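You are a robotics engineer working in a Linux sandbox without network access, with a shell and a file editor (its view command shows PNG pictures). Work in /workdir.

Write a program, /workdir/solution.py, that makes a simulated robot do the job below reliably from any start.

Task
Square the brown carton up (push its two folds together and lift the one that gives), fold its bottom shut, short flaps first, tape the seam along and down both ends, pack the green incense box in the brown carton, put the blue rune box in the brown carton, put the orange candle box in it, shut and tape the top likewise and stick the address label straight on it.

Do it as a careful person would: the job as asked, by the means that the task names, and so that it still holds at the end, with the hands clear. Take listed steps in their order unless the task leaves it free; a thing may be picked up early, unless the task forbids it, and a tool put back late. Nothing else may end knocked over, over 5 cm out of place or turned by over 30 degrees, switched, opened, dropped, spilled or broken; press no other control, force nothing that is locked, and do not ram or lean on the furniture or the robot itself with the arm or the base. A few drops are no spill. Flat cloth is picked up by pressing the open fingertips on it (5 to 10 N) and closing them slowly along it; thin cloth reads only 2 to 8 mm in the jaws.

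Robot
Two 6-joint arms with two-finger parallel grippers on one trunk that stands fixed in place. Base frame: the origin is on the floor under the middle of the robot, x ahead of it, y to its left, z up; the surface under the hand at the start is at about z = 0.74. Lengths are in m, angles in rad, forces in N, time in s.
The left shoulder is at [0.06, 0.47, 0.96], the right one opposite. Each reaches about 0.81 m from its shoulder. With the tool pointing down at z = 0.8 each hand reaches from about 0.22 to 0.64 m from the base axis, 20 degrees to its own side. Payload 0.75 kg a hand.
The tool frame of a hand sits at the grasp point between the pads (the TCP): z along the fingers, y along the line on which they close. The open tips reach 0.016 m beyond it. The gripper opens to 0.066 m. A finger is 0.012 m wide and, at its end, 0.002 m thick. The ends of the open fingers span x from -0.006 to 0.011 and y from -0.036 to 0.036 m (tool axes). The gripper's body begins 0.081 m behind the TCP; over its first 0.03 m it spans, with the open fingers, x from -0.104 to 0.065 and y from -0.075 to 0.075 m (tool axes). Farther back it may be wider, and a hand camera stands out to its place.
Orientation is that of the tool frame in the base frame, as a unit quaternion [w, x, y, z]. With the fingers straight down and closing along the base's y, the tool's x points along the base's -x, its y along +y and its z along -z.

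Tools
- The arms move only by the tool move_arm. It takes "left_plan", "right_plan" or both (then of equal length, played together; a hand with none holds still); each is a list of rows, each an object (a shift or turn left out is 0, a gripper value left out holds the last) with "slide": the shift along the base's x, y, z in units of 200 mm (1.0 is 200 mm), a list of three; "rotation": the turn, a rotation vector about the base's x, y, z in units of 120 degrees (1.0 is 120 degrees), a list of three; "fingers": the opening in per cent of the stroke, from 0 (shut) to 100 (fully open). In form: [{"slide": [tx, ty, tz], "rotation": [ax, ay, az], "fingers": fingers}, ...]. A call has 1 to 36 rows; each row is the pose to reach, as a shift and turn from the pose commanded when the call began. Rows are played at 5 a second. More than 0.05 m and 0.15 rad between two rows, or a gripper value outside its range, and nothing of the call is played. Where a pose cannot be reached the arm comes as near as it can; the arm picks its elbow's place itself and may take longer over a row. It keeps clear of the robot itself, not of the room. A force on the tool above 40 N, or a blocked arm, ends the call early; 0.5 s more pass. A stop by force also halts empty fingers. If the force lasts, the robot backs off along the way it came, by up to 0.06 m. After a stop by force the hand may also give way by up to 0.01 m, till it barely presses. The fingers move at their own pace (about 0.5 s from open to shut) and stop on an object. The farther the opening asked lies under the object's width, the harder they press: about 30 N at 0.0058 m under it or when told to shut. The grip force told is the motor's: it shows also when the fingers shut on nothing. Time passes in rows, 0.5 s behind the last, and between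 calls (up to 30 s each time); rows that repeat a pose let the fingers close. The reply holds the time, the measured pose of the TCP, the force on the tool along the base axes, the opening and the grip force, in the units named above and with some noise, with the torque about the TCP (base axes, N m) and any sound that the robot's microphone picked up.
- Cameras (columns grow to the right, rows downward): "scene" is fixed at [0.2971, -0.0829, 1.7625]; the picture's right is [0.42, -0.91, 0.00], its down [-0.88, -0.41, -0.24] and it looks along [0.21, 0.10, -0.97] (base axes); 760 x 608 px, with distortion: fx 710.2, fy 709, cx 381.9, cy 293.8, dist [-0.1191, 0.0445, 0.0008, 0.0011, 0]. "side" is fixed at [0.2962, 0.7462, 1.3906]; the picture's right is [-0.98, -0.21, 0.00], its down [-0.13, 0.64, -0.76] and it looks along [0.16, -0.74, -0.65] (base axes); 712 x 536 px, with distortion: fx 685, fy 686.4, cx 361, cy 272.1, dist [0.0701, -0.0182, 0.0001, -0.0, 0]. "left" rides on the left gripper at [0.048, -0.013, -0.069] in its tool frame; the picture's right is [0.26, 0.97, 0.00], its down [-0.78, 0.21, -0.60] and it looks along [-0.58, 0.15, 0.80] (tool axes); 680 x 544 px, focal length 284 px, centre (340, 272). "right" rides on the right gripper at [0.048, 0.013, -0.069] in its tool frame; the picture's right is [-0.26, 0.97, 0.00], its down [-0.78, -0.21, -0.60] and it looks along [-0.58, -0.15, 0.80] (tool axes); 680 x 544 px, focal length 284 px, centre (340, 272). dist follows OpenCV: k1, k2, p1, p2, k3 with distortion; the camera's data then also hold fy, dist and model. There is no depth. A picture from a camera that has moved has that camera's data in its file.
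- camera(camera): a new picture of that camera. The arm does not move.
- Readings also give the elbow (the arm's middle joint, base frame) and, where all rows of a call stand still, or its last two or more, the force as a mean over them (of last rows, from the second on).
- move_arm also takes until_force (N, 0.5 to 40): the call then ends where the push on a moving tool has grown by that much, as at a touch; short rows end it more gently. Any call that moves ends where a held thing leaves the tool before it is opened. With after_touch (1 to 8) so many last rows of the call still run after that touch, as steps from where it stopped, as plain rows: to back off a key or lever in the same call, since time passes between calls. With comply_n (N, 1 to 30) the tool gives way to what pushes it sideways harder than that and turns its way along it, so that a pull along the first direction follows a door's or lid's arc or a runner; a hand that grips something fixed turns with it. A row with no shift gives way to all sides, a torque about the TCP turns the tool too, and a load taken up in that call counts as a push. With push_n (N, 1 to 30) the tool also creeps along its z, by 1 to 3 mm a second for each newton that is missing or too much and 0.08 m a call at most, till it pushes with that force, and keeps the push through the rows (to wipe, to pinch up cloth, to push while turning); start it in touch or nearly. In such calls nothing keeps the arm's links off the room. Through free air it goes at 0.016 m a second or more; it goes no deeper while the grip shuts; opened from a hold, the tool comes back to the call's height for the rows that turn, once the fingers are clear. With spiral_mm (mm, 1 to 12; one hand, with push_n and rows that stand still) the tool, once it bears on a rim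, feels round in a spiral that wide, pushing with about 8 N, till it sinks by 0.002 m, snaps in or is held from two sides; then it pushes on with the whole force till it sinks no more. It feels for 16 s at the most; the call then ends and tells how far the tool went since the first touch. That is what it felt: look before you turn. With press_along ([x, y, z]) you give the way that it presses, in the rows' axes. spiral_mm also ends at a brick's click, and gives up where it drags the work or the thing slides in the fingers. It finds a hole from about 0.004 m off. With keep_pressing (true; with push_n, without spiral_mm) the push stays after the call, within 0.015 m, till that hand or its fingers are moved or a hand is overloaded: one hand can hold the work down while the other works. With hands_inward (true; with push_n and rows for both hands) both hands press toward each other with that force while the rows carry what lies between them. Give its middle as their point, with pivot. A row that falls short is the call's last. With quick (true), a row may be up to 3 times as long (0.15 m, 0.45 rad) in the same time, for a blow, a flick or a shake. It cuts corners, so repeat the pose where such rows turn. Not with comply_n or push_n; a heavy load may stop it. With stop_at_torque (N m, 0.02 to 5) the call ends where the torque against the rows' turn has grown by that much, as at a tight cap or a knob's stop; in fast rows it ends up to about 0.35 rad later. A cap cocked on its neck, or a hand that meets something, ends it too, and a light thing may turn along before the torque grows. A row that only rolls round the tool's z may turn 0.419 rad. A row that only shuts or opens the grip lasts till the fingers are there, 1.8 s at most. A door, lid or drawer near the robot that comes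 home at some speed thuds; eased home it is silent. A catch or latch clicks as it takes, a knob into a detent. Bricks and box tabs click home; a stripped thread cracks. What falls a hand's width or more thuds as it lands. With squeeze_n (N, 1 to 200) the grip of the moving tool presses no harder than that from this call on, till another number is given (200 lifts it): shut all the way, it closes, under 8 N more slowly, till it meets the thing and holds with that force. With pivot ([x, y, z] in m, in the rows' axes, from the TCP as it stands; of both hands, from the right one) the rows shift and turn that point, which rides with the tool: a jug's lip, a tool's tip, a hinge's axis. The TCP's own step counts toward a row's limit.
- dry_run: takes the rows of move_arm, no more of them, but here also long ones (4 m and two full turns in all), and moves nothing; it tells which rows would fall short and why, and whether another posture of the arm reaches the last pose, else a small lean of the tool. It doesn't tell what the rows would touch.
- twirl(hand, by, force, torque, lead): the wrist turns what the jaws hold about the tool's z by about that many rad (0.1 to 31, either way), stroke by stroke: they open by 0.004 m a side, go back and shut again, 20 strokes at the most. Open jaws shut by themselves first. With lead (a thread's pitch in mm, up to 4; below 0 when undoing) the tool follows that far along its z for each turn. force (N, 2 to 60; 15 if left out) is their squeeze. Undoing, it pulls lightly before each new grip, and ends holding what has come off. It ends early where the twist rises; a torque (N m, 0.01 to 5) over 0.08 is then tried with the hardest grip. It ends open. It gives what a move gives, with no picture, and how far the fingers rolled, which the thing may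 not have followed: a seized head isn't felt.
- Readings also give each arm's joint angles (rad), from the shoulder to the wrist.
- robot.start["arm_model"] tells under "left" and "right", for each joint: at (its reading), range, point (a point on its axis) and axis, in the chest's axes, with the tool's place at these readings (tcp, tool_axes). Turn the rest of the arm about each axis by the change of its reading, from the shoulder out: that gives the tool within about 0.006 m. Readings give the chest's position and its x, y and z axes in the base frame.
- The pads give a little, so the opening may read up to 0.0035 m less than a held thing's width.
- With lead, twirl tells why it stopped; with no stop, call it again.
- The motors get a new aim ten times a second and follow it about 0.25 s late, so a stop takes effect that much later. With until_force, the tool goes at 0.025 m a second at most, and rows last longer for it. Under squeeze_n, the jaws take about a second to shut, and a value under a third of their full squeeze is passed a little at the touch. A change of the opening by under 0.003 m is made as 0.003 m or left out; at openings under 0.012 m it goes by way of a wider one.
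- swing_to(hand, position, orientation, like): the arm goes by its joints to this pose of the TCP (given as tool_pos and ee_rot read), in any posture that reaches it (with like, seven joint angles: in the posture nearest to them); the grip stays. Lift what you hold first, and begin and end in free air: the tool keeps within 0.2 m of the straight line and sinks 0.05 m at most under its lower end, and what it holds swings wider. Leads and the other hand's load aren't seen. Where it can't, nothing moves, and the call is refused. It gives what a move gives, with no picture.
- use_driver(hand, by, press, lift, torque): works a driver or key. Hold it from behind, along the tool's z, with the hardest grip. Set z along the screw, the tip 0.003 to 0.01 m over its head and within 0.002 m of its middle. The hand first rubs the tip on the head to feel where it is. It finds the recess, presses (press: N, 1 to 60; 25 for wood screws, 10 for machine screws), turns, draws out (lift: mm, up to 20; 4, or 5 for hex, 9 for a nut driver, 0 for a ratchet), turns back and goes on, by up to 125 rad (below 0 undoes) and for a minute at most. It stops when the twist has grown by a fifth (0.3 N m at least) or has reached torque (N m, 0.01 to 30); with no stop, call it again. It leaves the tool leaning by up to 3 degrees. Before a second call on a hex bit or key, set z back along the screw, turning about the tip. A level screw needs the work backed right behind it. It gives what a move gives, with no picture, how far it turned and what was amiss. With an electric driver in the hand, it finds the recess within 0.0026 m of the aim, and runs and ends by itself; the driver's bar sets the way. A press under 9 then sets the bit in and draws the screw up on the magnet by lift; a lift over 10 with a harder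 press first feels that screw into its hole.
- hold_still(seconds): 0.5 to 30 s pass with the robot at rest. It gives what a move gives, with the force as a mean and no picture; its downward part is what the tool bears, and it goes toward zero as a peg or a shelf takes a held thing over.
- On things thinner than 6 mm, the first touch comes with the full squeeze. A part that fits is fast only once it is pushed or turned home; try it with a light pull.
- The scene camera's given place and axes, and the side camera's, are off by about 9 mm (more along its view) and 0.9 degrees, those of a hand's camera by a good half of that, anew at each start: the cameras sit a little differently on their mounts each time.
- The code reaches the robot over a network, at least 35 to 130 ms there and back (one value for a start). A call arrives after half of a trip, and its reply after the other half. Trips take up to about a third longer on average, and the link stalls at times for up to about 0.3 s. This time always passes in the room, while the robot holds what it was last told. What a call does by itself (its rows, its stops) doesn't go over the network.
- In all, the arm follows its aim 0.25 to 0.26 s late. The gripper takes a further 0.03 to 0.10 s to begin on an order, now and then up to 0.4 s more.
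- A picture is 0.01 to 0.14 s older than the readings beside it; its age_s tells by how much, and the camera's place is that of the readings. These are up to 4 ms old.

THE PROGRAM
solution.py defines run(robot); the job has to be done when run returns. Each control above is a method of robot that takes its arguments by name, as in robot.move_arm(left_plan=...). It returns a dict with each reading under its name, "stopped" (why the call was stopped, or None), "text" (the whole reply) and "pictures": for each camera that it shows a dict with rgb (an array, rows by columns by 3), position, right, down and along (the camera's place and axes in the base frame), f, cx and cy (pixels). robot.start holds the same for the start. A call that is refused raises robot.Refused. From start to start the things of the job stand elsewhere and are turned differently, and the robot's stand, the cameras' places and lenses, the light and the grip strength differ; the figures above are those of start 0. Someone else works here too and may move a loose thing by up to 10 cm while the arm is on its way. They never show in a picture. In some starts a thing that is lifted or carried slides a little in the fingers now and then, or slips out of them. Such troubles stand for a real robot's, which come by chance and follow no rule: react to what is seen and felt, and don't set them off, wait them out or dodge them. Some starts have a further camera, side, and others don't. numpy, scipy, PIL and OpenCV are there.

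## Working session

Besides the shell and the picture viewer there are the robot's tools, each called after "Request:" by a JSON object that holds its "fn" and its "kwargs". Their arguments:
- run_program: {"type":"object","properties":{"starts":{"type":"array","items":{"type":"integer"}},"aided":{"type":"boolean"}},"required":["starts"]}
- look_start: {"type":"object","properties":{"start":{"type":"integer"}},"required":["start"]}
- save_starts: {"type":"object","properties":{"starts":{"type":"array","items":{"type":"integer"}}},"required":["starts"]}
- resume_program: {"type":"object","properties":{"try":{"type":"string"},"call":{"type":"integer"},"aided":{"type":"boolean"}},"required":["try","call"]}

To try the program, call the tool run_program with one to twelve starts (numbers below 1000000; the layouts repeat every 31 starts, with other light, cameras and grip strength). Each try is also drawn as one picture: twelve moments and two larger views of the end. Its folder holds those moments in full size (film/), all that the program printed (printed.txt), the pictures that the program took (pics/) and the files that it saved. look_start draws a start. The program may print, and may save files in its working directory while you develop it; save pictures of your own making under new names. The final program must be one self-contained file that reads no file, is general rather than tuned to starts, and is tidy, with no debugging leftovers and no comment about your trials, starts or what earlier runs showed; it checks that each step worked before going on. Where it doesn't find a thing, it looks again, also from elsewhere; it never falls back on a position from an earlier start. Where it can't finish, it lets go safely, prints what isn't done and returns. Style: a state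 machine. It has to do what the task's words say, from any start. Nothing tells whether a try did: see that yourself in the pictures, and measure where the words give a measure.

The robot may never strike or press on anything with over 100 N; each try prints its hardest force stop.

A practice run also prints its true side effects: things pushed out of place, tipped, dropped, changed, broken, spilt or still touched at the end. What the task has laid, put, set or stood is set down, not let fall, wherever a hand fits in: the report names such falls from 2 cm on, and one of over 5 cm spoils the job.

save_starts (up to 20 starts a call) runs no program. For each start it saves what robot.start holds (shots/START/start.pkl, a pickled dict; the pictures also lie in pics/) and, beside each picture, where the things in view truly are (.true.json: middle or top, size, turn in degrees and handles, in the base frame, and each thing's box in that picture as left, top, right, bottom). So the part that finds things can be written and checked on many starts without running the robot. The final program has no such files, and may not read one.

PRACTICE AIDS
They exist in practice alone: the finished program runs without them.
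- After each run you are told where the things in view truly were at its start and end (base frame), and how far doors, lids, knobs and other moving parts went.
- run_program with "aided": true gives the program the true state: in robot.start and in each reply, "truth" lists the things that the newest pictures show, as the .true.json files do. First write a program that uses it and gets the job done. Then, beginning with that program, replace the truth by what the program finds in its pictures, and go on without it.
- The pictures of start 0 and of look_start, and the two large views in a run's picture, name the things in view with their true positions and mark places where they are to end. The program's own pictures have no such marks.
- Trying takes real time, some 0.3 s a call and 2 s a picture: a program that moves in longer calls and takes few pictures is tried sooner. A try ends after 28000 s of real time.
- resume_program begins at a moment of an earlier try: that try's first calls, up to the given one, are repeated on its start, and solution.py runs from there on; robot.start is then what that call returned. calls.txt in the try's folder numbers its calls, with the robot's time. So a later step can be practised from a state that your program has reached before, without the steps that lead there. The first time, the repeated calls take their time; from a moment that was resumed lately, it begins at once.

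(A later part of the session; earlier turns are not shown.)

```bash
cd /workdir; cat p/f_cell.py
```

```text
# ------------------------------------------------------------------ the workplace

REST = vec(1.1, -0.45, 2.2, 0, 1.1, 0)
STUDIES = ((-10, 30, 0), (-20, 0, 0), (-50, 0, 0), (-50, 10, 90), (-50, 30, 0), (-50, 10, -90), (-80, 35, 0), (-90, 0, 0))
SURE = 0.6              # from this agreement on a thing counts as seen


def around(*axes):
    """All combinations of these values; the first of each axis is the one liked best."""
    return list(itertools.product(*axes))


def strays(best, weights):
    """A cost for options that grows with their distance from the best one."""
    return lambda *option: float(np.abs(np.subtract(option, best)) @ weights)


class Cell(Body):
    """The robot among its things: it finds them, keeps track of them and moves between them."""

    def __init__(self, robot):
        super().__init__(robot)
        self.carton, self.gun, self.feeder, self.leaflet = Carton(), make_gun(), make_feeder(), make_leaflet()
        self.boxes, self.label = [Box(name) for name in BOXES], make_label()
        self.trays = [make_tray("order board", 0.19, 0.26), make_tray("tape gun board", 0.27, 0.34)]
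        self.things = []                # those that stand at a known place
        self.edge = 0.2                 # of the table, towards the robot

    # -------------------------------------------------------------- getting about

    @property
    def table(self):
        return Solid((self.edge + 0.5, 0, TABLE - 0.05), (1, 3, 0.1))

    def surroundings(self, *but):
        """What must not be touched, but for the table."""
        room = [Solid((-0.12, 0, 0.73), (0.6, 1.6, 0.2)), Solid((self.edge + 0.7, 0, 1.2), (0.2, 3, 1))]
        return room + solids_of([thing for thing in self.things if thing not in but])

    def obstacles(self, *but):
        return [self.table] + self.surroundings(*but)

    def travel(self, arm, posture, opening=None, detours=([],)):
        postures = route(arm, posture, self.obstacles(), self.other(arm).balls(), opening, detours)
        self.pass_through(arm, postures, opening)

    def rest(self, *arms):
        for arm in arms or self.arms:
            if not arm.thing and np.abs(arm.goal - REST).max() > 0.01:
                self.travel(arm, REST)

    def room(self, arm, opening=0.0, touching=(), moving=(), other=None):
        """The clearance of postures, where fingertips may meet the table and some things, and others move along."""
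        solids, touchable = self.surroundings(*touching, *moving), [self.table] + solids_of(touching)
        return lambda postures: clearance(arm.balls(postures, opening), solids, touchable, other)

    def plan(self, arm, make, options, cost=None, least=0.002, enough=0.015, bends=(1, -1), **around_it):
        way = best_way(arm, make, options, self.room(arm, **around_it), cost, least, enough, bends)
        if way is None:
            raise NoWay(f"the {arm.hand} arm has no way to do this")
        return way

    def plan_both(self, make, options, cost=None, **around_it):
        """Ways for the two arms that run together; make takes the arm first."""
        found, other = {}, None
        for arm in self.arms:
            found[arm] = self.plan(arm, partial(make, arm), options, cost, other=other, **around_it)
            other = arm.balls(found[arm].postures, around_it.get("opening", 0.0))
        return found

    def approach(self, ways, opening):
        """Take arms to the starts of their ways."""
        for arm, way in ways.items():
            self.travel(arm, way.postures[0], opening)
        self.settle(*ways)

    def come_to(self, thing, ways, opening):
        """Approach a thing, make sure that it is still there and give each arm's steps for where exactly it is."""
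        self.approach(ways, opening)
        self.confirm(thing, *(() if thing is self.carton else ways))
        return {arm: way.anew() for arm, way in ways.items()}

    def withdraw(self, arm):
        """Draw the fingers back from whatever they are at, as far as the arm can follow."""
        here, solids = Step(arm.aim), self.obstacles()
        for back, up in ((0.05, 0.04), (0.06, 0), (0.03, 0.02), (0, 0.05)):
            end = here.backed(back).moved(Z * up)
            postures = arm.ik([step.pose for step in filled([here, end], [6])], np.sign(arm.goal[4]))
            room = clearance(arm.balls(postures), solids, (), self.other(arm).balls())
            if ease(np.vstack([arm.goal, postures])) > -0.1 and room[-1] >= min(room[0], 0.01):
                return self.follow({arm: [end]}, 0.01)

    # -------------------------------------------------------------- looking

    def glance(self, arm, target, distance, heading, lean, roll=0):
        """A picture from a hand's camera with the target just over the fingers, taken from about these angles."""
        ahead = arm.camera.mount @ (Rx(rad(20)) @ Z * distance)

        def pose(turn, tilt, farther):
            axes = aim((heading + turn) * arm.side, lean + tilt, roll * arm.side)
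            return [Step(Pose(target - axes @ ahead, axes)).backed(farther)]

        solids, other = self.obstacles(), self.other(arm).balls()
        way = best_way(arm, pose, around((0, -15, 15, -30, 30), (0, 10, -10, 20, 35), (0, 0.05)),
                       lambda postures: clearance(arm.balls(postures, STROKE), solids, (), other),
                       strays((0, 0, 0), (0.004, 0.006, 2)), least=0.02, enough=0.03)
        if way is None or arm.thing:
            return []
        self.travel(arm, way.postures[0], STROKE)
        return [self.picture(arm.camera)]

    def visit(self, arm, point, distance=0.26):
        """A picture of a place from the side of the arm's shoulder."""
        towards = point - arm.shoulder
        return self.glance(arm, point, distance, deg(math.atan2(towards[1], towards[0])) * arm.side, 10)

    def arm_for(self, thing):
        return self.left if thing.centre[1] > 0 else self.right

    def track(self, thing, views, spread=ROUGHLY, reaches=(12, 6, 3, 2)):
        """Correct a thing's pose from where it is thought to be; tells how well the pictures then agree."""
        thing.put(thing.ground, spread)
        fit([thing], views, self.things, reaches)
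        return agreement(thing, views, self.things)

    def search(self, thing, views, near, reach, yaws=None, refine=None):
        """Look for a thing by its colours within reach of a point; tells how well the best find agrees."""
        yaws = ramp(0, thing.symmetry, rad(8)) if yaws is None else yaws
        finds = []
        beneath = [] if thing is self.carton else self.trays + [self.carton] * (thing in self.boxes)
        others = [other for other in self.things if other not in beneath]
        for score, ground in candidates(thing, views[0], near, reach, yaws, solids_of(others, thing), self.edge):
            thing.put(ground)
            share = (refine or self.track)(thing, views)
            finds.append((share + score, share * (score > 0.1), thing.ground, [g.value.copy() for g in thing.guesses()[1:]]))
        _, share, ground, values = max(finds, key=lambda find: find[0])
        thing.put(ground)
        for guess, value in zip(thing.guesses()[1:], values):
            guess.value = value
        return share

    def find(self, thing, view, near=(0.5, 0), reach=0.7, yaws=None):
        """Find a thing in the scene camera's view, else from the hands, and count it among the known ones."""
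        found = self.search(thing, [view], near, reach, yaws) > SURE
        for x, y in around((0.5, 0.35, 0.65), (0.4, -0.45, 0.05, -0.65)):
            if not found and max(abs(x - near[0]), abs(y - near[1])) < reach + 0.2:
                views = self.visit(self.left if y > 0 else self.right, vec(x, y, TABLE), 0.36)
                found = bool(views) and self.search(thing, views, (x, y), 0.2, yaws) > SURE
        if not found:
            raise Trouble(f"the {thing.name} is not to be seen")
        if thing not in self.things:
            self.things.append(thing)

    def seat(self, thing):
        """Let a thing that has got to a new place rest on the table, unless a board may be under it."""
        foot = vec(*thing.centre[:2], TABLE)
        if thing is not self.feeder and all(tray in self.things and tray.solids()[0].distance(foot) > 0.001
                                            for tray in self.trays):
            thing.put(flat_pose(*thing.ground.p[:2], thing.ground.yaw, TABLE - TRAY))

    def spot(self, thing):
        """Make sure where a thing is, from the scene camera and from a hand; gives the views."""
        def is_there(view):
            return thing in self.things and agreement(thing, [view], self.things, reach=5) > SURE

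        view = self.picture(self.scene)
        if not is_there(view):
            self.rest()
            view = self.picture(self.scene)
        if not is_there(view):
            self.find(thing, view)
            self.seat(thing)
        views = self.visit(self.arm_for(thing), thing.centre) or [view]
        if self.track(thing, views, CLOSELY, (8, 4, 2)) < SURE:
            raise Trouble(f"the {thing.name} is not where it was")
        return views

    def confirm(self, thing, *arms):
        """A last look before touching a thing: follow it by millimetres, but give up if it has been moved.

        It is taken from these arms' hands, else from the scene camera and both hands.
        """
        before, cameras = thing.ground, [arm.camera for arm in arms or self.arms] + ([] if arms else [self.scene])
        share = self.track(thing, [self.picture(camera) for camera in cameras], CLOSELY, (8, 4, 2))
        if share < SURE * 0.7 or norm(thing.centre - before @ thing.ground.inv() @ thing.centre) > 0.012:
            thing.put(before)
            raise Trouble(f"the {thing.name} is not where it was")

    def orient_flat_carton(self, view):
        """Lying flat it has the same outline either way round; the slots between its flaps tell which it is."""
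        carton, depths = self.carton, []
        grounds = [carton.ground, carton.ground @ flat_pose(-WIDTH, 0, math.pi)]
        across = np.array([[(LENGTH / 2 - WIDTH + x, y, TABLE + 0.011) for y in np.r_[-0.115:-0.06:8j, 0.06:0.115:8j]]
                           for x in np.r_[-0.012:0.012:25j]])
        for ground in grounds:
            light = View.sample(view.light, view.project(ground @ across)).mean(1)
            depths.append(light.min() / np.median(light))
        carton.put(grounds[int(np.argmin(depths))])

    def survey(self):
        """Find everything, and learn from many views of it how the arms and cameras are off."""
        self.things = []
        view = self.picture(self.scene)
        self.edge = table_edge(view)
        if self.search(self.leaflet, [view], (self.edge + 0.47, 0), 0.15, np.radians(np.r_[-36:37:6])) > SURE / 2:
            self.things.append(self.leaflet)
        for thing in self.boxes + [self.feeder, self.gun]:
            self.find(thing, view)
        for tray, thing in zip(self.trays, (self.feeder, self.gun)):
            if self.search(tray, [view], thing.centre, 0.13) > SURE / 2:
                self.things.append(tray)
        self.find(self.carton, view, (0.45, 0), 0.25)
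        self.orient_flat_carton(view)

        marks, tours = [self.carton, self.feeder] + self.boxes, []
        for arm in self.arms:
            tour = [v for angles in STUDIES for v in self.glance(arm, self.carton.centre + Y * arm.side * 0.05, 0.29, *angles)]
            tour += [v for thing in marks[1:] + [self.gun] if self.arm_for(thing) is arm for v in self.visit(arm, thing.centre)]
            tours.append(tour)
            self.rest(arm)
        later = self.picture(self.scene)
        for thing in marks + [self.gun]:
            if agreement(thing, [later], self.things) < agreement(thing, [view], self.things) - 0.25:
                raise Trouble(f"the {thing.name} has been moved")
        self.calibrate([view], tours, marks)

    def calibrate(self, views, tours, marks):
        for tour in tours:
            for count, reaches in ((1, (45, 30, 18, 10, 6)), (2, (15, 8)), (4, (15, 8, 5)), (len(tour), (12, 6))):
                fit(marks, views + tour[:count], self.things, reaches, calibrate=True)
            views = views + tour
        fit([thing for thing in self.things if thing not in marks], views, self.things, (30, 15, 6))
        fit(self.things, views, self.things, (8, 4, 2.5, 2), calibrate=True)
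        self.edge = table_edge(views[0])
        if min(np.median([agreement(self.carton, [view], self.things) for view in tour]) for tour in tours) < SURE:
            for guess in {guess for view in views for guess in view.guesses()}:
                guess.value[:] = 0
            raise Trouble("the hands' pictures do not fit together")

    # -------------------------------------------------------------- the carton

    def scan(self, views, index, values, parts):
        """Set one of the carton's angles to the value at which the edges of these parts show best."""
        form = self.carton.form

        def score(value):
            form.value[index] = value
            return showing(self.carton, views, self.things, parts) - 2 * abs(value - form.expected[index]) / form.spread[index]

        form.value[index] = max(values, key=score)

    def read_carton(self, carton, views):
        """Fit the carton's pose and those of its angles that are in doubt."""
        form = carton.form
        form.value = form.expected.copy()
        self.track(carton, views, ROUGHLY, (24, 14, 8))
        for index in np.flatnonzero(form.spread > 5):
            values = np.arange(-96, 131, 4.0) if index else np.arange(2, 111, 4.0)
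            values = values[np.abs(values - form.expected[index]) <= 3 * form.spread[index]]
            self.scan(views, index, values, [3 + index] if index else None)
        return self.track(carton, views, ROUGHLY, (8, 5, 3, 2))

    def look_round(self):
        """Pictures of the carton from above and from both sides."""
        views = [view for arm in self.arms for view in self.glance(arm, self.carton.middle.p + Z * 0.03, 0.38, -75, 38)]
        return [self.picture(self.scene)] + views

    def locate(self, views, **angles):
        """Find the carton in pictures, of its angles these being in doubt; tells how well the pictures then agree."""
        carton = self.carton
        carton.expect(**angles)
        expected, ground = carton.guise, carton.ground
        share = self.read_carton(carton, views)
        if share < 0.72:
            kept = carton.ground, carton.form.value.copy()
            carton.form.value = carton.form.expected.copy()
            carton.put(ground)
            yaws = ground.yaw + np.radians(np.r_[-80:81:8])
            found = self.search(carton, views, carton.centre, 0.16, yaws, self.read_carton)
            if found < share:
                carton.put(kept[0])
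                carton.form.value = kept[1]
            share = max(share, found)
        if share < SURE:
            carton.guise, carton.form.value = expected, carton.form.expected.copy()
        carton.expect()
        return share

    def watch(self, **angles):
        """Look at the carton after working on it."""
        views = self.look_round()
        if self.locate(views, **angles) < SURE:
            raise Trouble("the carton is not as expected")
        return views

    def reread(self, guises):
        """Look at the carton when it may be in any of these guises, or near to one."""
        carton, views, finds = self.carton, self.look_round(), []
        for guise in guises:
            carton.guise = guise
            finds.append((self.locate(views, **carton.doubts()), carton.guise))
        share, carton.guise = max(finds, key=lambda find: find[0])
        if share < SURE:
            raise Trouble("the carton is not to be made out")
        if carton.skew < 10:
            self.orient_flat_carton(views[0])
```

```bash
cd /workdir; cat p/d_motion.py p/e_plan.py
```

```text
# ------------------------------------------------------------------ motion

class Arm(Limb):
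    """One soft arm: where it is, where it is meant to be, and the command that takes it there."""

    def __init__(self, hand, side):
        super().__init__(side)
        self.hand, self.told = hand, Limb(side)                                         # as the robot believes it to be
        self.offsets = Guess(np.zeros(6), np.radians([0.8, 0.5, 0.5, 2.5, 1.6, 2.2]))   # true angles less readings
        self.camera = Camera(hand, self)
        self.read = self.goal = self.asked = self.sent = None
        self.rub = np.zeros(6)          # the side on which each joint's friction bears
        self.trim = np.zeros(6)         # what feedback has added to the command
        self.force = np.zeros(3)        # with which it is pushing
        self.width = 0.0
        self.thing = self.grasp = self.held = self.load = None
        self.origin = None              # the pose in which it took what it holds
        self.carry(None)

    def carry(self, thing, grasp=Pose()):
        """Note what the hand holds, if anything, and that thing's pose in the tool frame."""
        self.thing, self.grasp = thing, grasp
        self.held = thing and thing.balls(grasp)
        self.load = (thing.weight * Z, grasp @ thing.balance) if thing else (np.zeros(3), TIP)

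    def take(self, reply):
        q = np.delete(np.array(reply[self.hand + "_joint angles"], float), 2)
        tool, J = self.told.jacobian(q)
        self.read = q + np.linalg.pinv(J[:3], 0.05) @ (np.array(reply[self.hand + "_tool_pos"]) - tool.p)
        self.width = reply[self.hand + "_gripper_width"]

    def restart(self, reply):
        """The robot has put its command where the arm stands."""
        self.sent = Pose(reply[self.hand + "_tool_pos"], from_quat(reply[self.hand + "_ee_rot"]))
        self.goal, self.asked, self.rub, self.trim, self.force = self.q, self.read, np.zeros(6), np.zeros(6), np.zeros(3)

    @property
    def q(self):
        return self.read + self.offsets.value

    @property
    def pose(self):
        return self.fk(self.q)

    @property
    def aim(self):
        return self.fk(self.goal)

    def balls(self, postures=None, opening=None):
        postures = self.q[None] if postures is None else postures
        return self.cover(postures, self.width if opening is None else opening, self.held)

    def command(self, q, step=None):
        """The posture to ask for so that the arm goes to posture q, bearing its load and pushing as the step says."""
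        self.rub = np.clip(self.rub + (q - self.goal) / 0.002, -1, 1)
        self.goal, self.force = q, step.force if step else np.zeros(3)
        sag, friction = self.sag_and_friction(q)
        lead = sag + friction * self.rub + self.trim
        tool, J = self.jacobian(q)
        for force, point in (self.load, (self.force, step.at if step else TIP)):
            lead = lead + J.T @ np.r_[force, np.cross(tool.R @ point, force)] / STIFFNESS
        return np.clip(q - self.offsets.value + lead, LIMITS[:, 0] + 0.003, LIMITS[:, 1] - 0.003)


class Step:
    """A pose on a tool path, with the force to push with at a point of the tool."""

    def __init__(self, pose, force=(0, 0, 0), at=TIP):
        self.pose, self.force, self.at = pose, np.array(force, float), at

    def moved(self, shift):
        return Step(self.pose.moved(shift))

    def backed(self, distance):
        return Step(self.pose.backed(distance))

    def toward(self, other, t):
        point = Pose(other.at)
        pose = (self.pose @ point).toward(other.pose @ point, t) @ point.inv()
        return Step(pose, self.force + (other.force - self.force) * t, other.at)

    def rows_to(self, other, pace):
        shift, turn = self.pose.gap(other.pose)
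        return math.ceil(max(1, shift / pace, turn / min(0.14, pace * 12), norm(other.force - self.force) / 2.6) - 0.05)


def touch(frame, point, axes, at=TIP, force=(0, 0, 0)):
    """The step that puts a point of the tool on a point of a frame; axes and force are given in that frame too."""
    return Step(frame @ Pose(point - axes @ at, axes), frame.R @ force, at)


def filled(steps, parts):
    """The steps after the first, each reached in its number of parts."""
    return [start.toward(end, (i + 1) / n) if i + 1 < n else end
            for start, end, n in zip(steps, steps[1:], parts) for i in range(n)]


def rows_between(arm, start, end):
    """Into how many rows a move between two postures has to be cut."""
    n = max(1, math.ceil(np.abs(end - start).max() / 0.14))
    while True:
        tool = arm.fk(np.linspace(start, end, n + 1))
        shift = np.linalg.norm(np.diff(tool.p, axis=0), axis=1).max()
        turn = np.arccos(np.clip(((tool.R[1:] * tool.R[:-1]).sum(axis=(1, 2)) - 1) / 2, -1, 1)).max()
        worst = max(shift / 0.044, turn / 0.135)
        if worst <= 1:
            return n
        n = max(n + 1, math.ceil(n * worst))


class Body:
    """Both arms and the cameras, in true (calibrated) coordinates."""

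    def __init__(self, robot):
        self.robot = robot
        self.arms = self.left, self.right = Arm("left", 1), Arm("right", -1)
        self.scene = Camera("scene")
        self.heard = ""
        for arm in self.arms:
            arm.take(robot.start)
            arm.restart(robot.start)
            View(arm.camera, robot.start["pictures"][arm.hand], self.arms)

    def other(self, arm):
        return self.left if arm is self.right else self.right

    def call(self, name, **arguments):
        try:
            reply = getattr(self.robot, name)(**arguments)
        except self.robot.Refused as refusal:
            raise Trouble(f"{name} was refused: {refusal}") from None
        if "left_tool_pos" in reply:
            for arm in self.arms:
                arm.take(reply)
        self.heard += str(reply.get("heard") or "")
        return reply

    def listen(self):
        """What has been heard since this was last asked."""
        heard, self.heard = self.heard, ""
        return heard

    def picture(self, camera):
        return View(camera, self.call("camera", camera=camera.name)["pictures"][camera.name], self.arms)

    def check(self, reply, arms):
        fault = reply["stopped"] or next((key for key in reply if "out of reach" in key), None)
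        if fault:
            for arm in arms:
                arm.restart(reply)
            raise Trouble(fault)

    def swing(self, arm, q, halvings=2):
        """Go to a posture by the joints, in shorter swings if need be; this also fixes what the command is."""
        start, asked = arm.goal, arm.command(q)
        pose = arm.told.fk(asked)
        try:
            reply = self.call("swing_to", hand=arm.hand, position=pose.p.tolist(), orientation=to_quat(pose.R),
                              like=np.insert(asked, 2, 0).tolist())
        except Trouble:
            arm.goal = start
            if not halvings:
                raise
            for posture in ((start + q) / 2, q):
                self.swing(arm, posture, halvings - 1)
        else:
            arm.asked, arm.sent = asked, pose
            self.check(reply, [arm])

    def play(self, plans, opening=None, **options):
        """Play lists of (posture, step), one for each arm, together."""
        rows = {arm: [] for arm in plans}
        for i in range(max(len(plan) for plan in plans.values())):
            asked = {arm: arm.command(*plan[min(i, len(plan) - 1)]) for arm, plan in plans.items()}
            parts = max(rows_between(arm, arm.asked, asked[arm]) for arm in plans)
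            for arm in plans:
                rows[arm] += [arm.told.fk(q) for q in np.linspace(arm.asked, asked[arm], parts + 1)[1:]]
                arm.asked = asked[arm]
        fingers = {} if opening is None else {"fingers": float(np.clip(opening / STROKE * 100, 0, 100))}
        for first in range(0, len(rows[next(iter(plans))]), 36):
            arguments = dict(options)
            for arm in plans:
                base, part = arm.sent, rows[arm][first:first + 36]
                arguments[arm.hand + "_plan"] = [{"slide": ((pose.p - base.p) / 0.2).tolist(), **fingers,
                                                  "rotation": (lg(pose.R @ base.R.T) / rad(120)).tolist()} for pose in part]
                arm.sent = part[-1]
            self.check(self.call("move_arm", **arguments), plans)

    def follow(self, paths, pace=0.025, opening=None):
        """Go straight from step to step at so many metres a row; the arms' lists are equally long and run together."""
        paths = {arm: [Step(arm.aim, arm.force)] + steps for arm, steps in paths.items()}
        parts = np.max([[a.rows_to(b, pace) for a, b in zip(steps, steps[1:])] for steps in paths.values()], axis=0)
        plans = {}
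        for arm, steps in paths.items():
            steps = filled(steps, parts)
            postures = arm.ik([step.pose for step in steps], np.sign(arm.goal[4]))
            if ease(np.vstack([arm.goal, postures])) < -0.12:
                raise Trouble(f"the {arm.hand} arm cannot follow its path")
            plans[arm] = list(zip(postures, steps))
        self.play(plans, opening)

    def pass_through(self, arm, postures, opening=None):
        """Go through postures by the joints. A straight wrist is crossed by swings, as tool paths stick there."""
        fine = [q for a, b in zip([arm.goal] + postures, postures)
                for q in a + (b - a) * ramp(0, 1, 0.13 / max(np.abs(b - a).max(), 1e-6))[:, None]]
        run, crossing = [], abs(arm.goal[4]) < STRAIGHT_WRIST * 0.9
        for q in fine:
            bent = abs(q[4]) > STRAIGHT_WRIST * 0.9
            if bent and not crossing:
                run.append((q, None))
                continue
            if run:
                self.play({arm: run}, opening)
            run, crossing = [], not bent
            if bent or (np.abs(q - arm.goal).max() > 0.45 and abs(q[4]) > 0.06):
                self.swing(arm, q)
        if run or opening is not None:
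            self.play({arm: run or [(arm.goal, None)]}, opening)

    def settle(self, *arms, within=0.0012):
        """In free air, take out what is left between aim and reading."""
        for _ in range(3):
            off = [arm for arm in arms
                   if norm(arm.pose @ TIP - arm.aim @ TIP) > within or arm.pose.gap(arm.aim)[1] > 0.012]
            if not off:
                break
            for arm in off:
                error = arm.goal - arm.q
                matters = np.abs(error) > vec(1, 1, 1.5, 2.5, 2.5, 5) * 1e-3
                turning = matters & (np.sign(error) != np.sign(arm.rub))
                arm.rub = np.where(matters, np.sign(error), arm.rub)
                arm.trim = np.clip(arm.trim + np.where(turning, 0.3, 0.9) * error * matters, -0.06, 0.06)
            self.play({arm: [(arm.goal, None)] for arm in off})

    def feel(self, steps, height, point):
        """Lower hands under their steps till a point of each bears on a level top; tells how far off that reads."""
        for depth, pace in ((0.008, 0.012), (-0.007, 0.003)):
            self.follow({arm: [step.moved(Z * (height + depth - (step.pose @ point)[2]))] for arm, step in steps.items()}, pace)
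            if depth > 0:
                self.settle(*steps)
        return {arm: (arm.pose @ point)[2] - height for arm in steps}

    def grip(self, arms, opening):
        self.play({arm: [(arm.goal, None)] * 2 for arm in arms}, opening)


# ------------------------------------------------------------------ planning

ROOMY = 0.04            # clearances count up to this


def clearance(balls, solids, touchable=(), other=None):
    """For each posture, how far the balls stay from the solids and from other balls. Fingertips may meet the touchable."""
    middles, radii = balls
    room = np.full(middles.shape[:2], ROOMY)
    for solid, first in [(solid, 0) for solid in solids] + [(solid, FINGERTIPS) for solid in touchable]:
        extent = np.abs(solid.pose.R) @ solid.half + ROOMY
        near = (np.abs(middles - solid.pose.p) < extent + radii[:, None]).all(-1)
        near[:, :first] = False
        if near.any():
            room[near] = np.minimum(room[near], solid.distance(middles[near]) - radii[np.nonzero(near)[1]])
    room = room.min(1)
    if other is not None:
        for i, theirs in enumerate(np.broadcast_to(other[0], (len(middles),) + other[0].shape[1:])):
            room[i] = min(room[i], (cdist(middles[i], theirs) - radii[:, None] - other[1]).min())
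    return room


def swept(balls):
    """The balls of many postures as those of one."""
    return balls[0].reshape(1, -1, 3), np.tile(balls[1], len(balls[0]))


class Way:
    """A way of doing a tool path: what made it and with which option, its steps and postures, and how well it goes."""

    def __init__(self, make, option, price, steps, postures):
        self.make, self.option, self.price, self.steps, self.postures = make, option, price, steps, postures
        self.ease, self.room, self.merit = ease(postures), 1.0, 0.0     # room is the share of the clearance that is enough

    def anew(self):
        """Its steps for where the things are now known to be."""
        return self.make(*self.option)


def best_way(arm, make, options, room, cost=None, least=0.002, enough=0.015, bends=(1, -1)):
    """Among the tool paths make(*option), the best that the arm can follow with room(postures) to spare; else None.

    Of two that both go with ease, the one of less cost(*option) wins.
    """
    best = None
    for price, option in sorted(((cost(*option) if cost else 0, option) for option in options), key=lambda pair: pair[0]):
        if best and best.merit > 0.19 - price:
            break
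        steps = make(*option)
        if any(norm(step.pose @ (-Z * HAND_LENGTH) - arm.shoulder) > UPPER_ARM + FOREARM for step in steps):
            continue
        poses = [step.pose for step in steps[:1] + filled(steps, [3] * len(steps))]
        for bend in bends:
            way = Way(make, option, price, steps, arm.ik(poses, bend))
            way.merit = min(way.ease, 0.2) - price - 0.004 * np.abs(way.postures[0] - arm.goal).sum()
            if way.ease > 0 and (best is None or way.merit > best.merit):
                spare = room(way.postures).min()
                way.room, way.merit = spare / enough, way.merit - 25 * max(0, enough - spare)
                if spare > least and (best is None or way.merit > best.merit):
                    best = way
    return best


def merit(plan, *arguments):
    """How well the way or ways that this plan gives go, up to 1; -1 if there are none."""
    try:
        ways = plan(*arguments)
    except Trouble:
        return -1.0
    ways = [ways] if isinstance(ways, Way) else ways.values()
    return min(min(way.ease / 0.15, way.room, 1.0) for way in ways) * (1 - max(way.price for way in ways))


def best_of(options, value, cost):
    """The option whose value, which is 1 at most, less its cost is greatest; and that value."""
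    best = (-np.inf, None, -1.0)
    for option in sorted(options, key=lambda option: cost(*option)):
        if best[0] > 1 - cost(*option):
            break
        worth = value(*option)
        best = max(best, (worth - cost(*option), option, worth), key=lambda entry: entry[0])
    return best[1:]


def route(arm, goal, solids, other, opening, detours):
    """Postures, ending at the goal, between which the joints can turn evenly without meeting anything.

    The detours, each a list of postures, are tried first.
    """
    start, random = arm.goal, np.random.default_rng(0)
    opening = max(arm.width, opening or 0)

    def room(postures):
        return clearance(arm.balls(postures, opening), solids, (), other)

    ends = np.array([start, goal])
    tight = room(ends)
    tight = np.minimum(tight * 0.7, tight - 0.002)

    def free(a, b):
        postures = np.linspace(a, b, 2 + int((np.abs(b - a) * (14, 14, 11, 5, 6, 3)).sum() * 2))
        need = (tight + 0.03 * np.abs(postures[:, None] - ends).sum(-1)).min(1)
        return (room(postures) > np.minimum(need, 0.02)).all()

    for vias in detours:
        if all(free(a, b) for a, b in zip([start] + vias, vias + [goal])):
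            return vias + [goal]
    reached = [[start], [goal]]
    for attempt in range(400):
        for end, near, far in ((0, *reached), (1, *reached[::-1])):
            wild = min(1.0, 0.15 + attempt / 120)
            via = (ends[end] + (ends[1 - end] - ends[end]) * random.uniform(0, 0.5) * random.integers(0, 2, 6)
                   - vec(0, 0.6, 0, 0, 0, 0) * random.uniform(0.1, 1) + random.normal(0, wild, 6) * (0.3, 0.2, 0.4, 1, 0.7, 1))
            via = np.clip(via, RANGE[:, 0], RANGE[:, 1])
            if not free(ends[end], via):
                continue
            near.append(via)
            for partner in [far[0]] + sorted(far[1:], key=lambda q: np.abs(q - via).sum())[:2]:
                if free(via, partner):
                    return ([via, partner] if end == 0 else [partner, via]) + [goal]
    raise NoWay(f"no free way for the {arm.hand} arm")
```

```bash
cd /workdir; cat p/j_job.py p/z_dbg.py; cat res.sh mk.sh sm.sh; cat v/tt.py v/one.py v/x.py
```

```text
# ------------------------------------------------------------------ the job

class State(Enum):
    SURVEY = "find the things"
    LINE_UP = "line the flat carton up"
    SQUARE = "square the carton"
    STAND = "stand the carton up"
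    TURN = "turn the carton"
    SHORT_FLAPS = "fold the short flaps"
    LONG_FLAPS = "fold the long flaps"
    CREASE = "press the long flaps in"
    TAKE_GUN = "take the tape gun"
    TAPE = "tape the seam"
    PUT_GUN = "put the tape gun back"
    INSPECT_TAPE = "inspect the tape"
    TIP_OVER = "tip the carton over"
    SPREAD = "spread the top flaps"
    PICK = "pick a box up"
    STOW = "put a box into the carton"
    PEEL = "take the label"
    STICK = "stick the label on"
    INSPECT_LABEL = "inspect the label"
    RECOVER = "let go and look again"
    DONE = "done"


class Job(PackWork):
    """The state machine. Each state acts and looks at the outcome; what is seen decides on the next state."""

    PATIENCE = 10       # visits to any one state

    def __init__(self, robot):
        super().__init__(robot)
        self.surveyed = self.tape_laid = self.labelled = False
        self.goal = None                # the place that the carton is to be taken to
        self.guises = []                # the carton before and after the step that went wrong
        self.dropped = []               # boxes that have slipped from the fingers
        self.strips = []                # whether each of those on the seam in work has sounded right
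        self.tries = 0                  # that are left with the present grip on the tape gun
        self.visits = Counter()

    # -------------------------------------------------------------- transitions

    @property
    def holder(self):
        return next((arm for arm in self.arms if arm.thing), None)

    @property
    def unpacked(self):
        return [box for box in self.boxes if box not in self.carton.contents]

    def unspread(self):
        """Two opposite flaps that are still in the way of packing, if any."""
        pairs = (("far", "near"), ("left", "right"))
        return next((names for names in pairs if max(map(self.carton.flap, names)) > -25), None)

    def off_station(self):
        """The station if the carton stands too far from it; else None."""
        shift, turn = self.footing.gap(self.station())
        return None if shift < 0.03 and turn < rad(9) else self.station()

    def by_way_of(self, place, state):
        """That state, unless the carton has to be taken to a place first."""
        self.goal = place
        return state if place is None else State.LINE_UP if self.carton.lying else State.TURN

    def due(self):
        """The state that comes next, by what is known of the things."""
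        carton, held = self.carton, self.holder and self.holder.thing
        if not self.surveyed:
            return State.SURVEY
        folded = min(carton.flap("near"), carton.flap("far"))
        if self.tape_laid:
            return State.INSPECT_TAPE
        if held is self.gun:
            return State.TAPE if self.tries and not carton.taped and folded >= CREASED else State.PUT_GUN
        if held:
            return State.STICK if held is self.label else State.STOW
        if self.gun_home:
            return State.TAKE_GUN
        if carton.lying and carton.skew < 65:
            return self.by_way_of(self.berth() if carton.skew < 20 else None, State.SQUARE)
        if carton.lying or carton.skew < 84 and carton.flap("left") < BENT:
            return State.STAND
        if carton.bottom_shut and self.unpacked:
            return self.by_way_of(self.off_station(), State.SPREAD if self.unspread() else State.PICK)
        if not carton.taped:
            if min(carton.flap("left"), carton.flap("right")) < 58:
                return self.by_way_of(self.off_station(), State.SHORT_FLAPS)
            if folded < CREASED:
                return self.by_way_of(self.off_station(), State.LONG_FLAPS if folded < BENT else State.CREASE)
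            return self.by_way_of(self.taping_place(), State.TAKE_GUN)
        if not carton.bottom_shut:
            return self.by_way_of(self.tipping_place(), State.TIP_OVER)
        if self.label_laid:
            return State.INSPECT_LABEL
        return State.DONE if self.labelled else self.by_way_of(self.labelling_place(), State.PEEL)

    # -------------------------------------------------------------- actions

    def do(self, state):
        actions = {
            State.SURVEY: self.begin,
            State.LINE_UP: lambda: self.line_up(self.goal),
            State.SQUARE: self.square,
            State.STAND: self.stand,
            State.TURN: lambda: self.turn(self.goal),
            State.SHORT_FLAPS: self.fold_short_flaps,
            State.LONG_FLAPS: self.fold_long_flaps,
            State.CREASE: self.crease_long_flaps,
            State.TAKE_GUN: self.arm_with_gun,
            State.TAPE: self.seal,
            State.PUT_GUN: self.put_gun_back,
            State.INSPECT_TAPE: self.inspect_tape,
            State.TIP_OVER: self.tip_over,
            State.SPREAD: lambda: self.spread(self.unspread()),
            State.PICK: lambda: self.pick(self.unpacked[0]),
            State.STOW: lambda: self.stow(self.holder),
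            State.PEEL: self.peel,
            State.STICK: self.stick,
            State.INSPECT_LABEL: self.inspect_label,
            State.RECOVER: self.recover,
        }
        actions[state]()

    def begin(self):
        for arm in self.arms:
            self.swing(arm, arm.q - vec(0, 0.03, 0, 0, 0, 0))
        self.rest()
        self.survey()
        self.surveyed = True

    def arm_with_gun(self):
        self.tries = 3
        self.take_gun()

    def seal(self):
        """Lay a strip. With the seam out of reach, the gun is to go back for a fresh start."""
        self.tries -= 1
        try:
            self.strips.append(self.tape())
        except NoWay:
            self.tries = 0
            raise
        self.tape_laid = True

    def inspect_tape(self):
        """One sound strip will do. Flawed ones mend each other, so less is asked the more there are."""
        covered, down_the_end = self.look_at_tape()
        count, self.tape_laid = len(self.strips), False
        if covered and (down_the_end or count > 4) and (self.strips[-1] or count > 2):
            self.carton.taped, self.strips = True, []

    def inspect_label(self):
        self.labelled, self.label_laid = self.label_is_on(), False

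    def recover(self):
        """Let go of what is not being carried, draw back, and look what has become of things."""
        for arm in self.arms:
            if arm.thing and arm.thing is not self.label and arm.width < 0.005:
                self.dropped += [arm.thing] * (arm.thing in self.boxes)
                arm.carry(None)
            if not arm.thing and (arm.width > 0.001 or self.label_laid):
                self.grip([arm], min(STROKE, arm.width + 0.02))
            self.withdraw(arm)
        if self.surveyed:
            self.reread(self.guises)
        while self.dropped:
            self.retrieve(self.dropped[0])
            self.dropped.pop(0)

    def wind_up(self):
        """Put back what is still held, take the hands clear and say what is not done."""
        carton = self.carton
        for action in (self.put_gun_back if self.right.thing is self.gun else
                       lambda: self.holder and self.put_down(self.holder), self.rest):
            try:
                action()
            except Trouble as trouble:
                print(f"Trouble as I wound up: {trouble}")
        done = {"square the carton": carton.skew > 65, "shut and tape its bottom": carton.bottom_shut or carton.taped,
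                **{f"pack the {box.name}": box in carton.contents for box in self.boxes},
                "shut and tape its top": carton.bottom_shut and carton.taped, "stick the label on": self.labelled,
                "put the tape gun back": not self.gun_home}
        undone = [step for step, is_done in done.items() if not is_done]
        print("Not done: " + "; ".join(undone) if undone else "The job is done.")

    def run(self):
        state = self.due()
        while state is not State.DONE and self.visits[state] < self.PATIENCE:
            self.visits[state] += 1
            before = self.carton.guise
            try:
                self.do(state)
                before = self.carton.guise
                state = self.due()
            except (Trouble, ValueError) as trouble:
                print(f"Trouble as I tried to {state.value}: {trouble}")
                if state is not State.RECOVER:
                    self.guises = [self.carton.guise, before]
                state = State.RECOVER
        self.wind_up()


def run(robot):
    Job(robot).run()


# ---- debugging aids (development builds only)
import base64, io, pickle, time, traceback, zlib
np.set_printoptions(precision=4, suppress=True, linewidth=170)
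_LOG = open('log.txt', 'w')
def log(*a): print(*a, file=_LOG); _LOG.flush()
REC, TRUTH, LIVE, CALL0, RESUME, OPT = [], {}, set(), [0], None, {'stop': None, 'side': False, 'hook': None}
def ncall(): return CALL0[0] + len(REC)
def _see(r):
    if 'truth' in r:
        LIVE.clear()
        for t in r['truth']: TRUTH[t['name']] = t; LIVE.add(t['name']); SEEN[t['name']] = ncall()
SEEN = {}
_call = Body.call
def _dcall(self, name, **kw):
    try: r = _call(self, name, **kw)
    except Trouble as e: REC.append((name, None, {})); log('  #%d' % ncall(), e); raise
    REC.append((name, kw.get('camera'), {k: v for k, v in r.items() if k not in ('pictures', 'text')}))
    _see(r)
    if r.get('stopped'): log('  #%d STOP' % ncall(), r['stopped'][:150])
    for k in r:
        if ('reach' in k or 'hear' in k) and r[k] and str(r[k]).replace('rip', '').replace('snap', '').strip(', '): log('  #%d' % ncall(), k, r[k])
    return r
Body.call = _dcall
def tground(t, turn=0): return flat_pose(t['centre'][0], t['centre'][1], rad(t['yaw'] + turn))
def mm(v): return '(' + ','.join('%.0f' % (x * 1e3) for x in v) + ')'
def true_carton(since=0):
    T = {n: t for n, t in TRUTH.items() if n.startswith('brown carton') and 'inside' not in n}; W = ['left', 'right', 'front', 'back']
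    live = [n for n in T if SEEN[n] >= ncall() - since or n in LIVE]
    if len(live) < 3: return None
    walls = sorted([n for n in T if n.endswith('wall')], key=lambda n: -SEEN[n])
    th = 90 if not walls else 180 - T[walls[0]]['now'] if 'back' in walls[0] else T[walls[0]]['now']
    c, pts, fl = Carton(), {}, {}
    for end, s in (('bottom', 1), ('top', -1)):
        fl[end] = [T.get(f'brown carton {w} {end} flap', {'now': 0})['now'] for w in W]; c.form.value[:] = [th] + fl[end]; S = c.shape()
        for i, w in enumerate(W):
            pts['brown carton' if w == 'front' else f'brown carton {w} wall'] = S[i].pose.p; pts[f'brown carton {w} {end} flap'] = S[4 + i].pose.p * (1, 1, s)
    a, d = np.array([pts[n] for n in live]), np.array([T[n]['centre'] for n in live])
    R = Rotation.align_vectors(d - d.mean(0), a - a.mean(0))[0].as_matrix()
    return Pose(d.mean(0) - R @ a.mean(0), R) @ Pose(-X * WIDTH / 2 * math.cos(rad(th))), th, fl
def report(j, since=3):
    c = j.carton; s = f"M {mm(c.middle.p)} h{deg(c.ground.yaw):.0f} " + ' '.join('%.0f' % v for v in c.form.value); t = true_carton(since)
    if t:
        P, th, fl = t; tilt = deg(math.acos(min(1, np.abs(P.R[2]).max()))); f = fl['top' if c.bottom_shut else 'bottom']; o = fl['bottom' if c.bottom_shut else 'top']
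        if c.bottom_shut: f = [f[0], f[1], f[3], f[2]]
        s += f" | T d{mm(c.middle.p - P.p)} dh{deg(wrap(c.ground.yaw - P.yaw)):.1f} tilt{tilt:.0f} {th:.0f} " + ' '.join('%.0f' % v for v in f) + ' / ' + ' '.join('%.0f' % v for v in o)
    return s
def st(a): return f"{a.hand[0]} tip{mm(a.pose @ TIP)} err{mm(a.pose @ TIP - a.aim @ TIP)} w{a.width * 1e3:.1f}"
def _wrap(cls, name, after):
    f = getattr(cls, name)
    def g(self, *a, **k):
        r = f(self, *a, **k); after(self, r, *a, **k); return r
    setattr(cls, name, g)
SHARES = []
_wrap(Cell, 'track', lambda j, r, th, *a, **k: SHARES.append(r))
_wrap(Cell, 'confirm', lambda j, r, th, *a: NOTES.append('cf%.2f' % SHARES[-1]))
_wrap(Cell, 'watch', lambda j, r, **k: NOTES.append('w%.2f' % SHARES[-1]))
_wrap(Body, 'feel', lambda j, r, *a: NOTES.append('feel' + mm(r.values())))
_agree = agreement
def agreement(*a, **k):
    r = _agree(*a, **k); AG[:] = [r]; return r
AG = [0]
def gun_error(j):
    t, c = TRUTH.get('red tape gun'), true_carton(3)
    if j.right.thing is not j.gun or 'red tape gun' not in LIVE or not c: return ''
    M = j.carton.middle.inv() @ j.right.pose @ j.right.grasp; P = c[0].inv()
    if j.carton.bottom_shut: P = Pose(R=Rx(math.pi)) @ P
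    dc, dh = M @ vec(-0.141, 0.05, 0) - P @ vec(*t['centre']), M @ vec(-0.235, 0.032, 0) - P @ vec(*t['handles'][0]); return mm(dc + (dc - dh) * 1.5)
_wrap(TapeWork, 'regrasp', lambda j, r, a, *k: NOTES.append('rg%.2f/%.0f' % (AG[0], deg(lg(a.grasp.R @ Rx(math.pi))[1])) + gun_error(j)))
_wrap(TapeWork, 'tape_shows', lambda j, r, *a: NOTES.append(''.join('?' if x != x else '#' if x > TAPE_SHOWS else '.' for x in r) + '%.2f' % np.nanmin(np.r_[r, 9])))
_wrap(TapeWork, 'tape', lambda j, r: NOTES.append('OK' if r else 'FLAWED'))
NOTES = []
def rel(j, name, pose):
    t, c = TRUTH.get(name), true_carton(3)
    if not t or not c or name not in LIVE: return name[:5] + '?'
    P = c[0] @ Pose(R=Rx(math.pi)); return f"{name[:5]}{mm(P.inv() @ vec(*t['centre']))}{wrap(t['yaw'] - deg(P.yaw), 90):.0f}"
_wrap(PackWork, 'stow', lambda j, r, a: NOTES.append('tr%.2f ' % SHARES[-1] + ' '.join(rel(j, b.name, None) for b in list(j.carton.contents)[-1:])))
_wrap(PackWork, 'label_is_on', lambda j, r: NOTES.append(f"{r} tr{SHARES[-1]:.2f} " + rel(j, 'address label', None) + ' M%.1f' % deg(wrap(j.label.pose.yaw - j.carton.ground.yaw, math.pi))))
_wrap(PackWork, 'stick', lambda j, r: NOTES.append(f"tr{SHARES[-1]:.2f} {j.label_hold}"))
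_wrap(TapeWork, 'take', lambda j, r, a, *k: NOTES.append('w%.1f' % (a.width * 1e3)))
_wrap(TapeWork, 'put_gun_back', lambda j, r: NOTES.append('tr%.2f' % SHARES[-1]))
class _P(pickle.Pickler):
    def persistent_id(s, o):
        if o is s.robot: return 'robot'
        if isinstance(o, type) and globals().get(o.__name__) is o and o.__module__ == Pose.__module__: return o.__name__
class _U(pickle.Unpickler):
    def persistent_load(s, n): return s.robot if n == 'robot' else globals()[n]
def checkpoint(j, name):
    with open('ck_%04d_%s.pkl' % (ncall(), name), 'wb') as f: p = _P(f, 4); p.robot = j.robot; p.dump((ncall(), {k: v for k, v in j.__dict__.items() if not callable(v)}, TRUTH, SEEN))
_do = Job.do
class Halt(BaseException): pass
def _ddo(self, state):
    if OPT['stop'] and OPT['stop'](self, state): checkpoint(self, state.name); raise Halt
    checkpoint(self, state.name); n = ncall(); NOTES.clear()
    try: _do(self, state)
    except Trouble as e:
        tb = traceback.extract_tb(e.__traceback__); log(f'{n} {state.name} TROUBLE #{ncall()} {e}', [f.name for f in tb[1:] if f.name not in ('g', 'do', '<lambda>')][-3:], *NOTES, 'last%.2f' % (SHARES or [0])[-1], report(self)); raise
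    log(f'{n} {state.name}', *NOTES, report(self))
Job.do = _ddo
def side(j):
    try: j.call('camera', camera='side')
    except Trouble: j.call('camera', camera='scene')
def restore(robot):
    u = _U(io.BytesIO(zlib.decompress(base64.b64decode(RESUME)))); u.robot = robot; n, d, T, S = u.load(); CALL0[0] = n; TRUTH.update(T); SEEN.update(S)
    class Blank:
        start = None
    j = Job.__new__(Job); keep = Body.__init__; Body.__init__ = lambda s, r: None; Job.__init__(j, robot); Body.__init__ = keep; j.__dict__.update(d)
    for old, new in zip([j.gun, j.feeder, j.leaflet] + j.boxes, [make_gun(), make_feeder(), make_leaflet()] + []): old.parts = new.parts
    return j
def run(robot):
    _see(robot.start); j = restore(robot) if RESUME else Job(robot)
    try: (OPT['hook'] or Job.run)(j)
    except Halt: pass
    except Exception: log(traceback.format_exc())
    finally: checkpoint(j, 'END'); pickle.dump(({k: v for k, v in robot.start.items() if k not in ('pictures', 'text')}, REC), open('rec.pkl', 'wb')); log('calls', ncall(), 'cpu %.0f' % time.process_time())
#!/bin/bash
# res.sh RUN CALL [python lines]: build a solution that goes on from a checkpoint
f=$(ls runs/$1*/ck_$(printf %04d $2)_*.pkl | head -1); echo $f
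python3 -c "
import sys,zlib,base64; print('RESUME =',repr(base64.b64encode(zlib.compress(open('$f','rb').read())).decode()))" > v/res.py
shift; shift; for l in "$@"; do if [ -f "$l" ]; then cat "$l"; else echo "$l"; fi; done >> v/res.py
./mk.sh v/res.py
#!/bin/bash
cat p/[a-y]_*.py p/z_dbg.py "$@" > solution.py; python3 -m py_compile solution.py
#!/bin/bash
# sm.sh [n]: short logs
for d in $(ls -d runs/*/ | sort | tail -${1:-1}); do echo "== $d"; grep -E "${G:-.}" $d/log.txt | grep -vE "${V:-^$}" | sed -E 's/ M \([^|]*\| T d[^ ]* dh[^ ]* tilt0//; s/ M \(.*//; s/ 90 90 90 90 90 \/.*//; s/ \/ [-0-9 ]*$//' | cut -c1-${W:-420}; grep -v "^Trouble" $d/printed.txt | tail -3 | cut -c1-300; done
import sys as _sys
_fo = Body.follow
TT = {'all': False, 'line': []}
def _dfo(j, paths, *a, **k):
    h = len(j.heard); _fo(j, paths, *a, **k); f = _sys._getframe(1)
    if f.f_code.co_name != 'go' or j.right.thing is not j.gun: return
    a = j.right; U = j.carton.top.inv(); g = TRUTH.get('red tape gun'); tc = true_carton(0); M = U @ a.pose @ a.grasp; F = f.f_back
    while F.f_code.co_name != 'tape': F = F.f_back
    s = j.heard[h:].replace('rip', 'r').replace('snap', 'S').replace(', ', '')
    if not g: r = F.f_locals['roller'](); TT['line'].append(f"{r[0]*1e3:.0f},{r[2]*1e3:.0f}{s}"); return
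    c, hd = U @ vec(*g['centre']), U @ vec(*g['handles'][0]); d, m = c - hd, M.R @ vec(0.094, 0.018, 0); th = wrap(math.atan2(d[0], d[2]) - math.atan2(m[0], m[2]))
    r = c + Ry(th) @ M.R @ vec(0.141, -0.05, 0); r[1] += (d - m)[1] * 1.5; car = U @ tc[0].p + Z * 0.0505 if tc else np.zeros(3); r = r - car
    if TT['all']: log('   ', f.f_back.f_lineno % 100, f"c{mm(car[:2])} w{a.width * 1e3:.1f} est{mm(F.f_locals['roller']())} true{mm(r)} {deg(th):.0f}", s)
    TT['line'].append(f"{r[0]*1e3:.0f},{r[2]*1e3:.0f}" + (f"/{deg(th):.0f}" if abs(th) > 0.06 else '') + s)
Body.follow = _dfo
_wrap(TapeWork, 'taping_ways', lambda j, r, g: TW.__setitem__(0, r['tape'].option))
TW = [0]
_wrap(TapeWork, 'tape', lambda j, r: (log('   ', TW[0], ' '.join(TT['line'])), TT['line'].clear()))
OPT['stop']=lambda j,s: j.visits[State.INSPECT_TAPE]>N0[0] if N0 else N0.append(j.visits[State.INSPECT_TAPE])
N0=[]
OPT['stop']=lambda j,s: j.visits[State.RECOVER]>4 or j.visits[s]>{State.TURN:8,State.PICK:5,State.STOW:5,State.TAPE:6}.get(s,4)
```

```bash
cd /workdir; diff old/p_085/h_tape.py p/h_tape.py | grep '^<' ; ls runs | tail -30 | tr '\n' ' '
```

```text
< ON_WALL, ON_TOP, TAIL = HALF_LENGTH + ROLLER, BOARD - 0.0005 + ROLLER, -0.05      # places of the roller's middle
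<     def __init__(self, top, grasp, steep, low, share):
<         self.steep, self.low = (steep, min(176, steep + 22 * share)), (low, max(-4, low - 16 * share))
<     def roller(self, arm, width):
<         """Where the roller is. If the jaws have opened beyond that width, the gun has turned downwards in them."""
<         hand = self.top.inv() @ arm.pose
<         lever, turn = hand.R @ self.grasp.p, np.interp(arm.width - width, (0.0001, 0.0003, 0.01), (0, 0.04, 0.53))
<         return hand.p + lever - vec(self.along, 0, self.level) + turn * np.sign(lever[0]) * vec(lever[2], 0, -lever[0])
<         return [self.at(-ON_WALL - 0.025, 0.03), self.up(0, 0, 0.022), self.up(TAIL, 0, 0.015)]
<         return [self.at(x, z, self.steep[1]), self.at(x, 0.028, self.steep[1]), self.at(max(x, -0.106), 0.028)]
<     def begin(self, x):
<         return [at(x + 0.008, ON_TOP, 92, 0, 10), at(-0.01, ON_TOP, 92, 0, 10), at(-0.01, ON_TOP), at(-0.01, ON_TOP + 0.008)]
<         return [at(-0.015, ON_TOP), at(-0.015, ON_TOP, 90, 0, 10), at(0.054, ON_TOP, 68, 0, 10), at(0.114, ON_TOP, 50, 0, 9),
<                 at(0.123, ON_TOP, 47, 0, 3), at(0.138, ON_TOP, 22 + self.low[1] / 2), self.down(-0.007, 0, 0.015)]
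<         return (self.lower() + [self.up(TAIL)] + self.hop(-ON_WALL, 0) + self.begin(-0.106) + self.go_on()
<                 + [self.down(-0.007), self.down(TAIL)] + self.cut())
<                         around((172, 162, 152, 147, 141, 134), (2, 10, 17, 23, 30, 38), (1, 0.5, 0)),
<                         strays((172, 2, 1), (0.004, 0.006, 0.12)), enough=0.008)
<                               around((0, 0.02, -0.02), (-0.07, -0.09, -0.05, -0.025, 0, 0.03), (0, 8, 16)), place,
<                               strays((0, -0.07, 0), (3, 2, 0.006)))
<         """Lay one strip. It is sound if it rips off the roll at its first end and does not snap before the cut."""
<         strip = Strip(carton.top, right.grasp, *tape.option)
<         roller = partial(strip.roller, right, right.width)
<         def roll(wall, z, goal, force):
<             for _ in range(8):
<                 if (goal - roller()[2]) * np.sign(goal - TAIL / 2) < 0.004:
<                 z += np.clip(goal - roller()[2], -0.015, 0.015)
<                 go([wall(z, force)])
<         go([strip.up(TAIL), strip.up(TAIL, 2)])
<         strip.along += np.clip(roller()[0] + ON_WALL, -0.012, 0.012)
<         for push in (5, 6.5, 8, 9.5):
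<             go([strip.up(TAIL, push)])
<             begun = "rip" in self.listen()
<             if begun:
<                 break
<         z = roll(strip.up, TAIL, -0.002, push + 1.5)
<         x = max(roller()[0], -ON_WALL)
<         go(strip.hop(x, z))
<         x = max(x, -0.106)
<         go([strip.at(x, ON_TOP), strip.at(x, ON_TOP, 92, 0.5, 8)])
<         go(strip.begin(x))
<         go([strip.down(-0.007), strip.down(-0.007, 2)])
<         strip.along += np.clip(roller()[0] - ON_WALL, -0.012, 0.012)
<         go([strip.down(-0.007, 6)])
<         roll(strip.down, -0.007, TAIL, 7)
<         return begun and not snapped
075_start42 076_start42 077_start42 078_start42 079_start33 079_start42 079_start46 080_start46 081_start46 082_start42 082_start67 082_start69 082_start71 082_start74 082_start77 082_start81 082_start93 083_start42 084_start42 085_start42 085_start67 085_start71 085_start74 085_start81 085_start93 086_start42 087_start93 088_start93 089_start93 090_start93 
```

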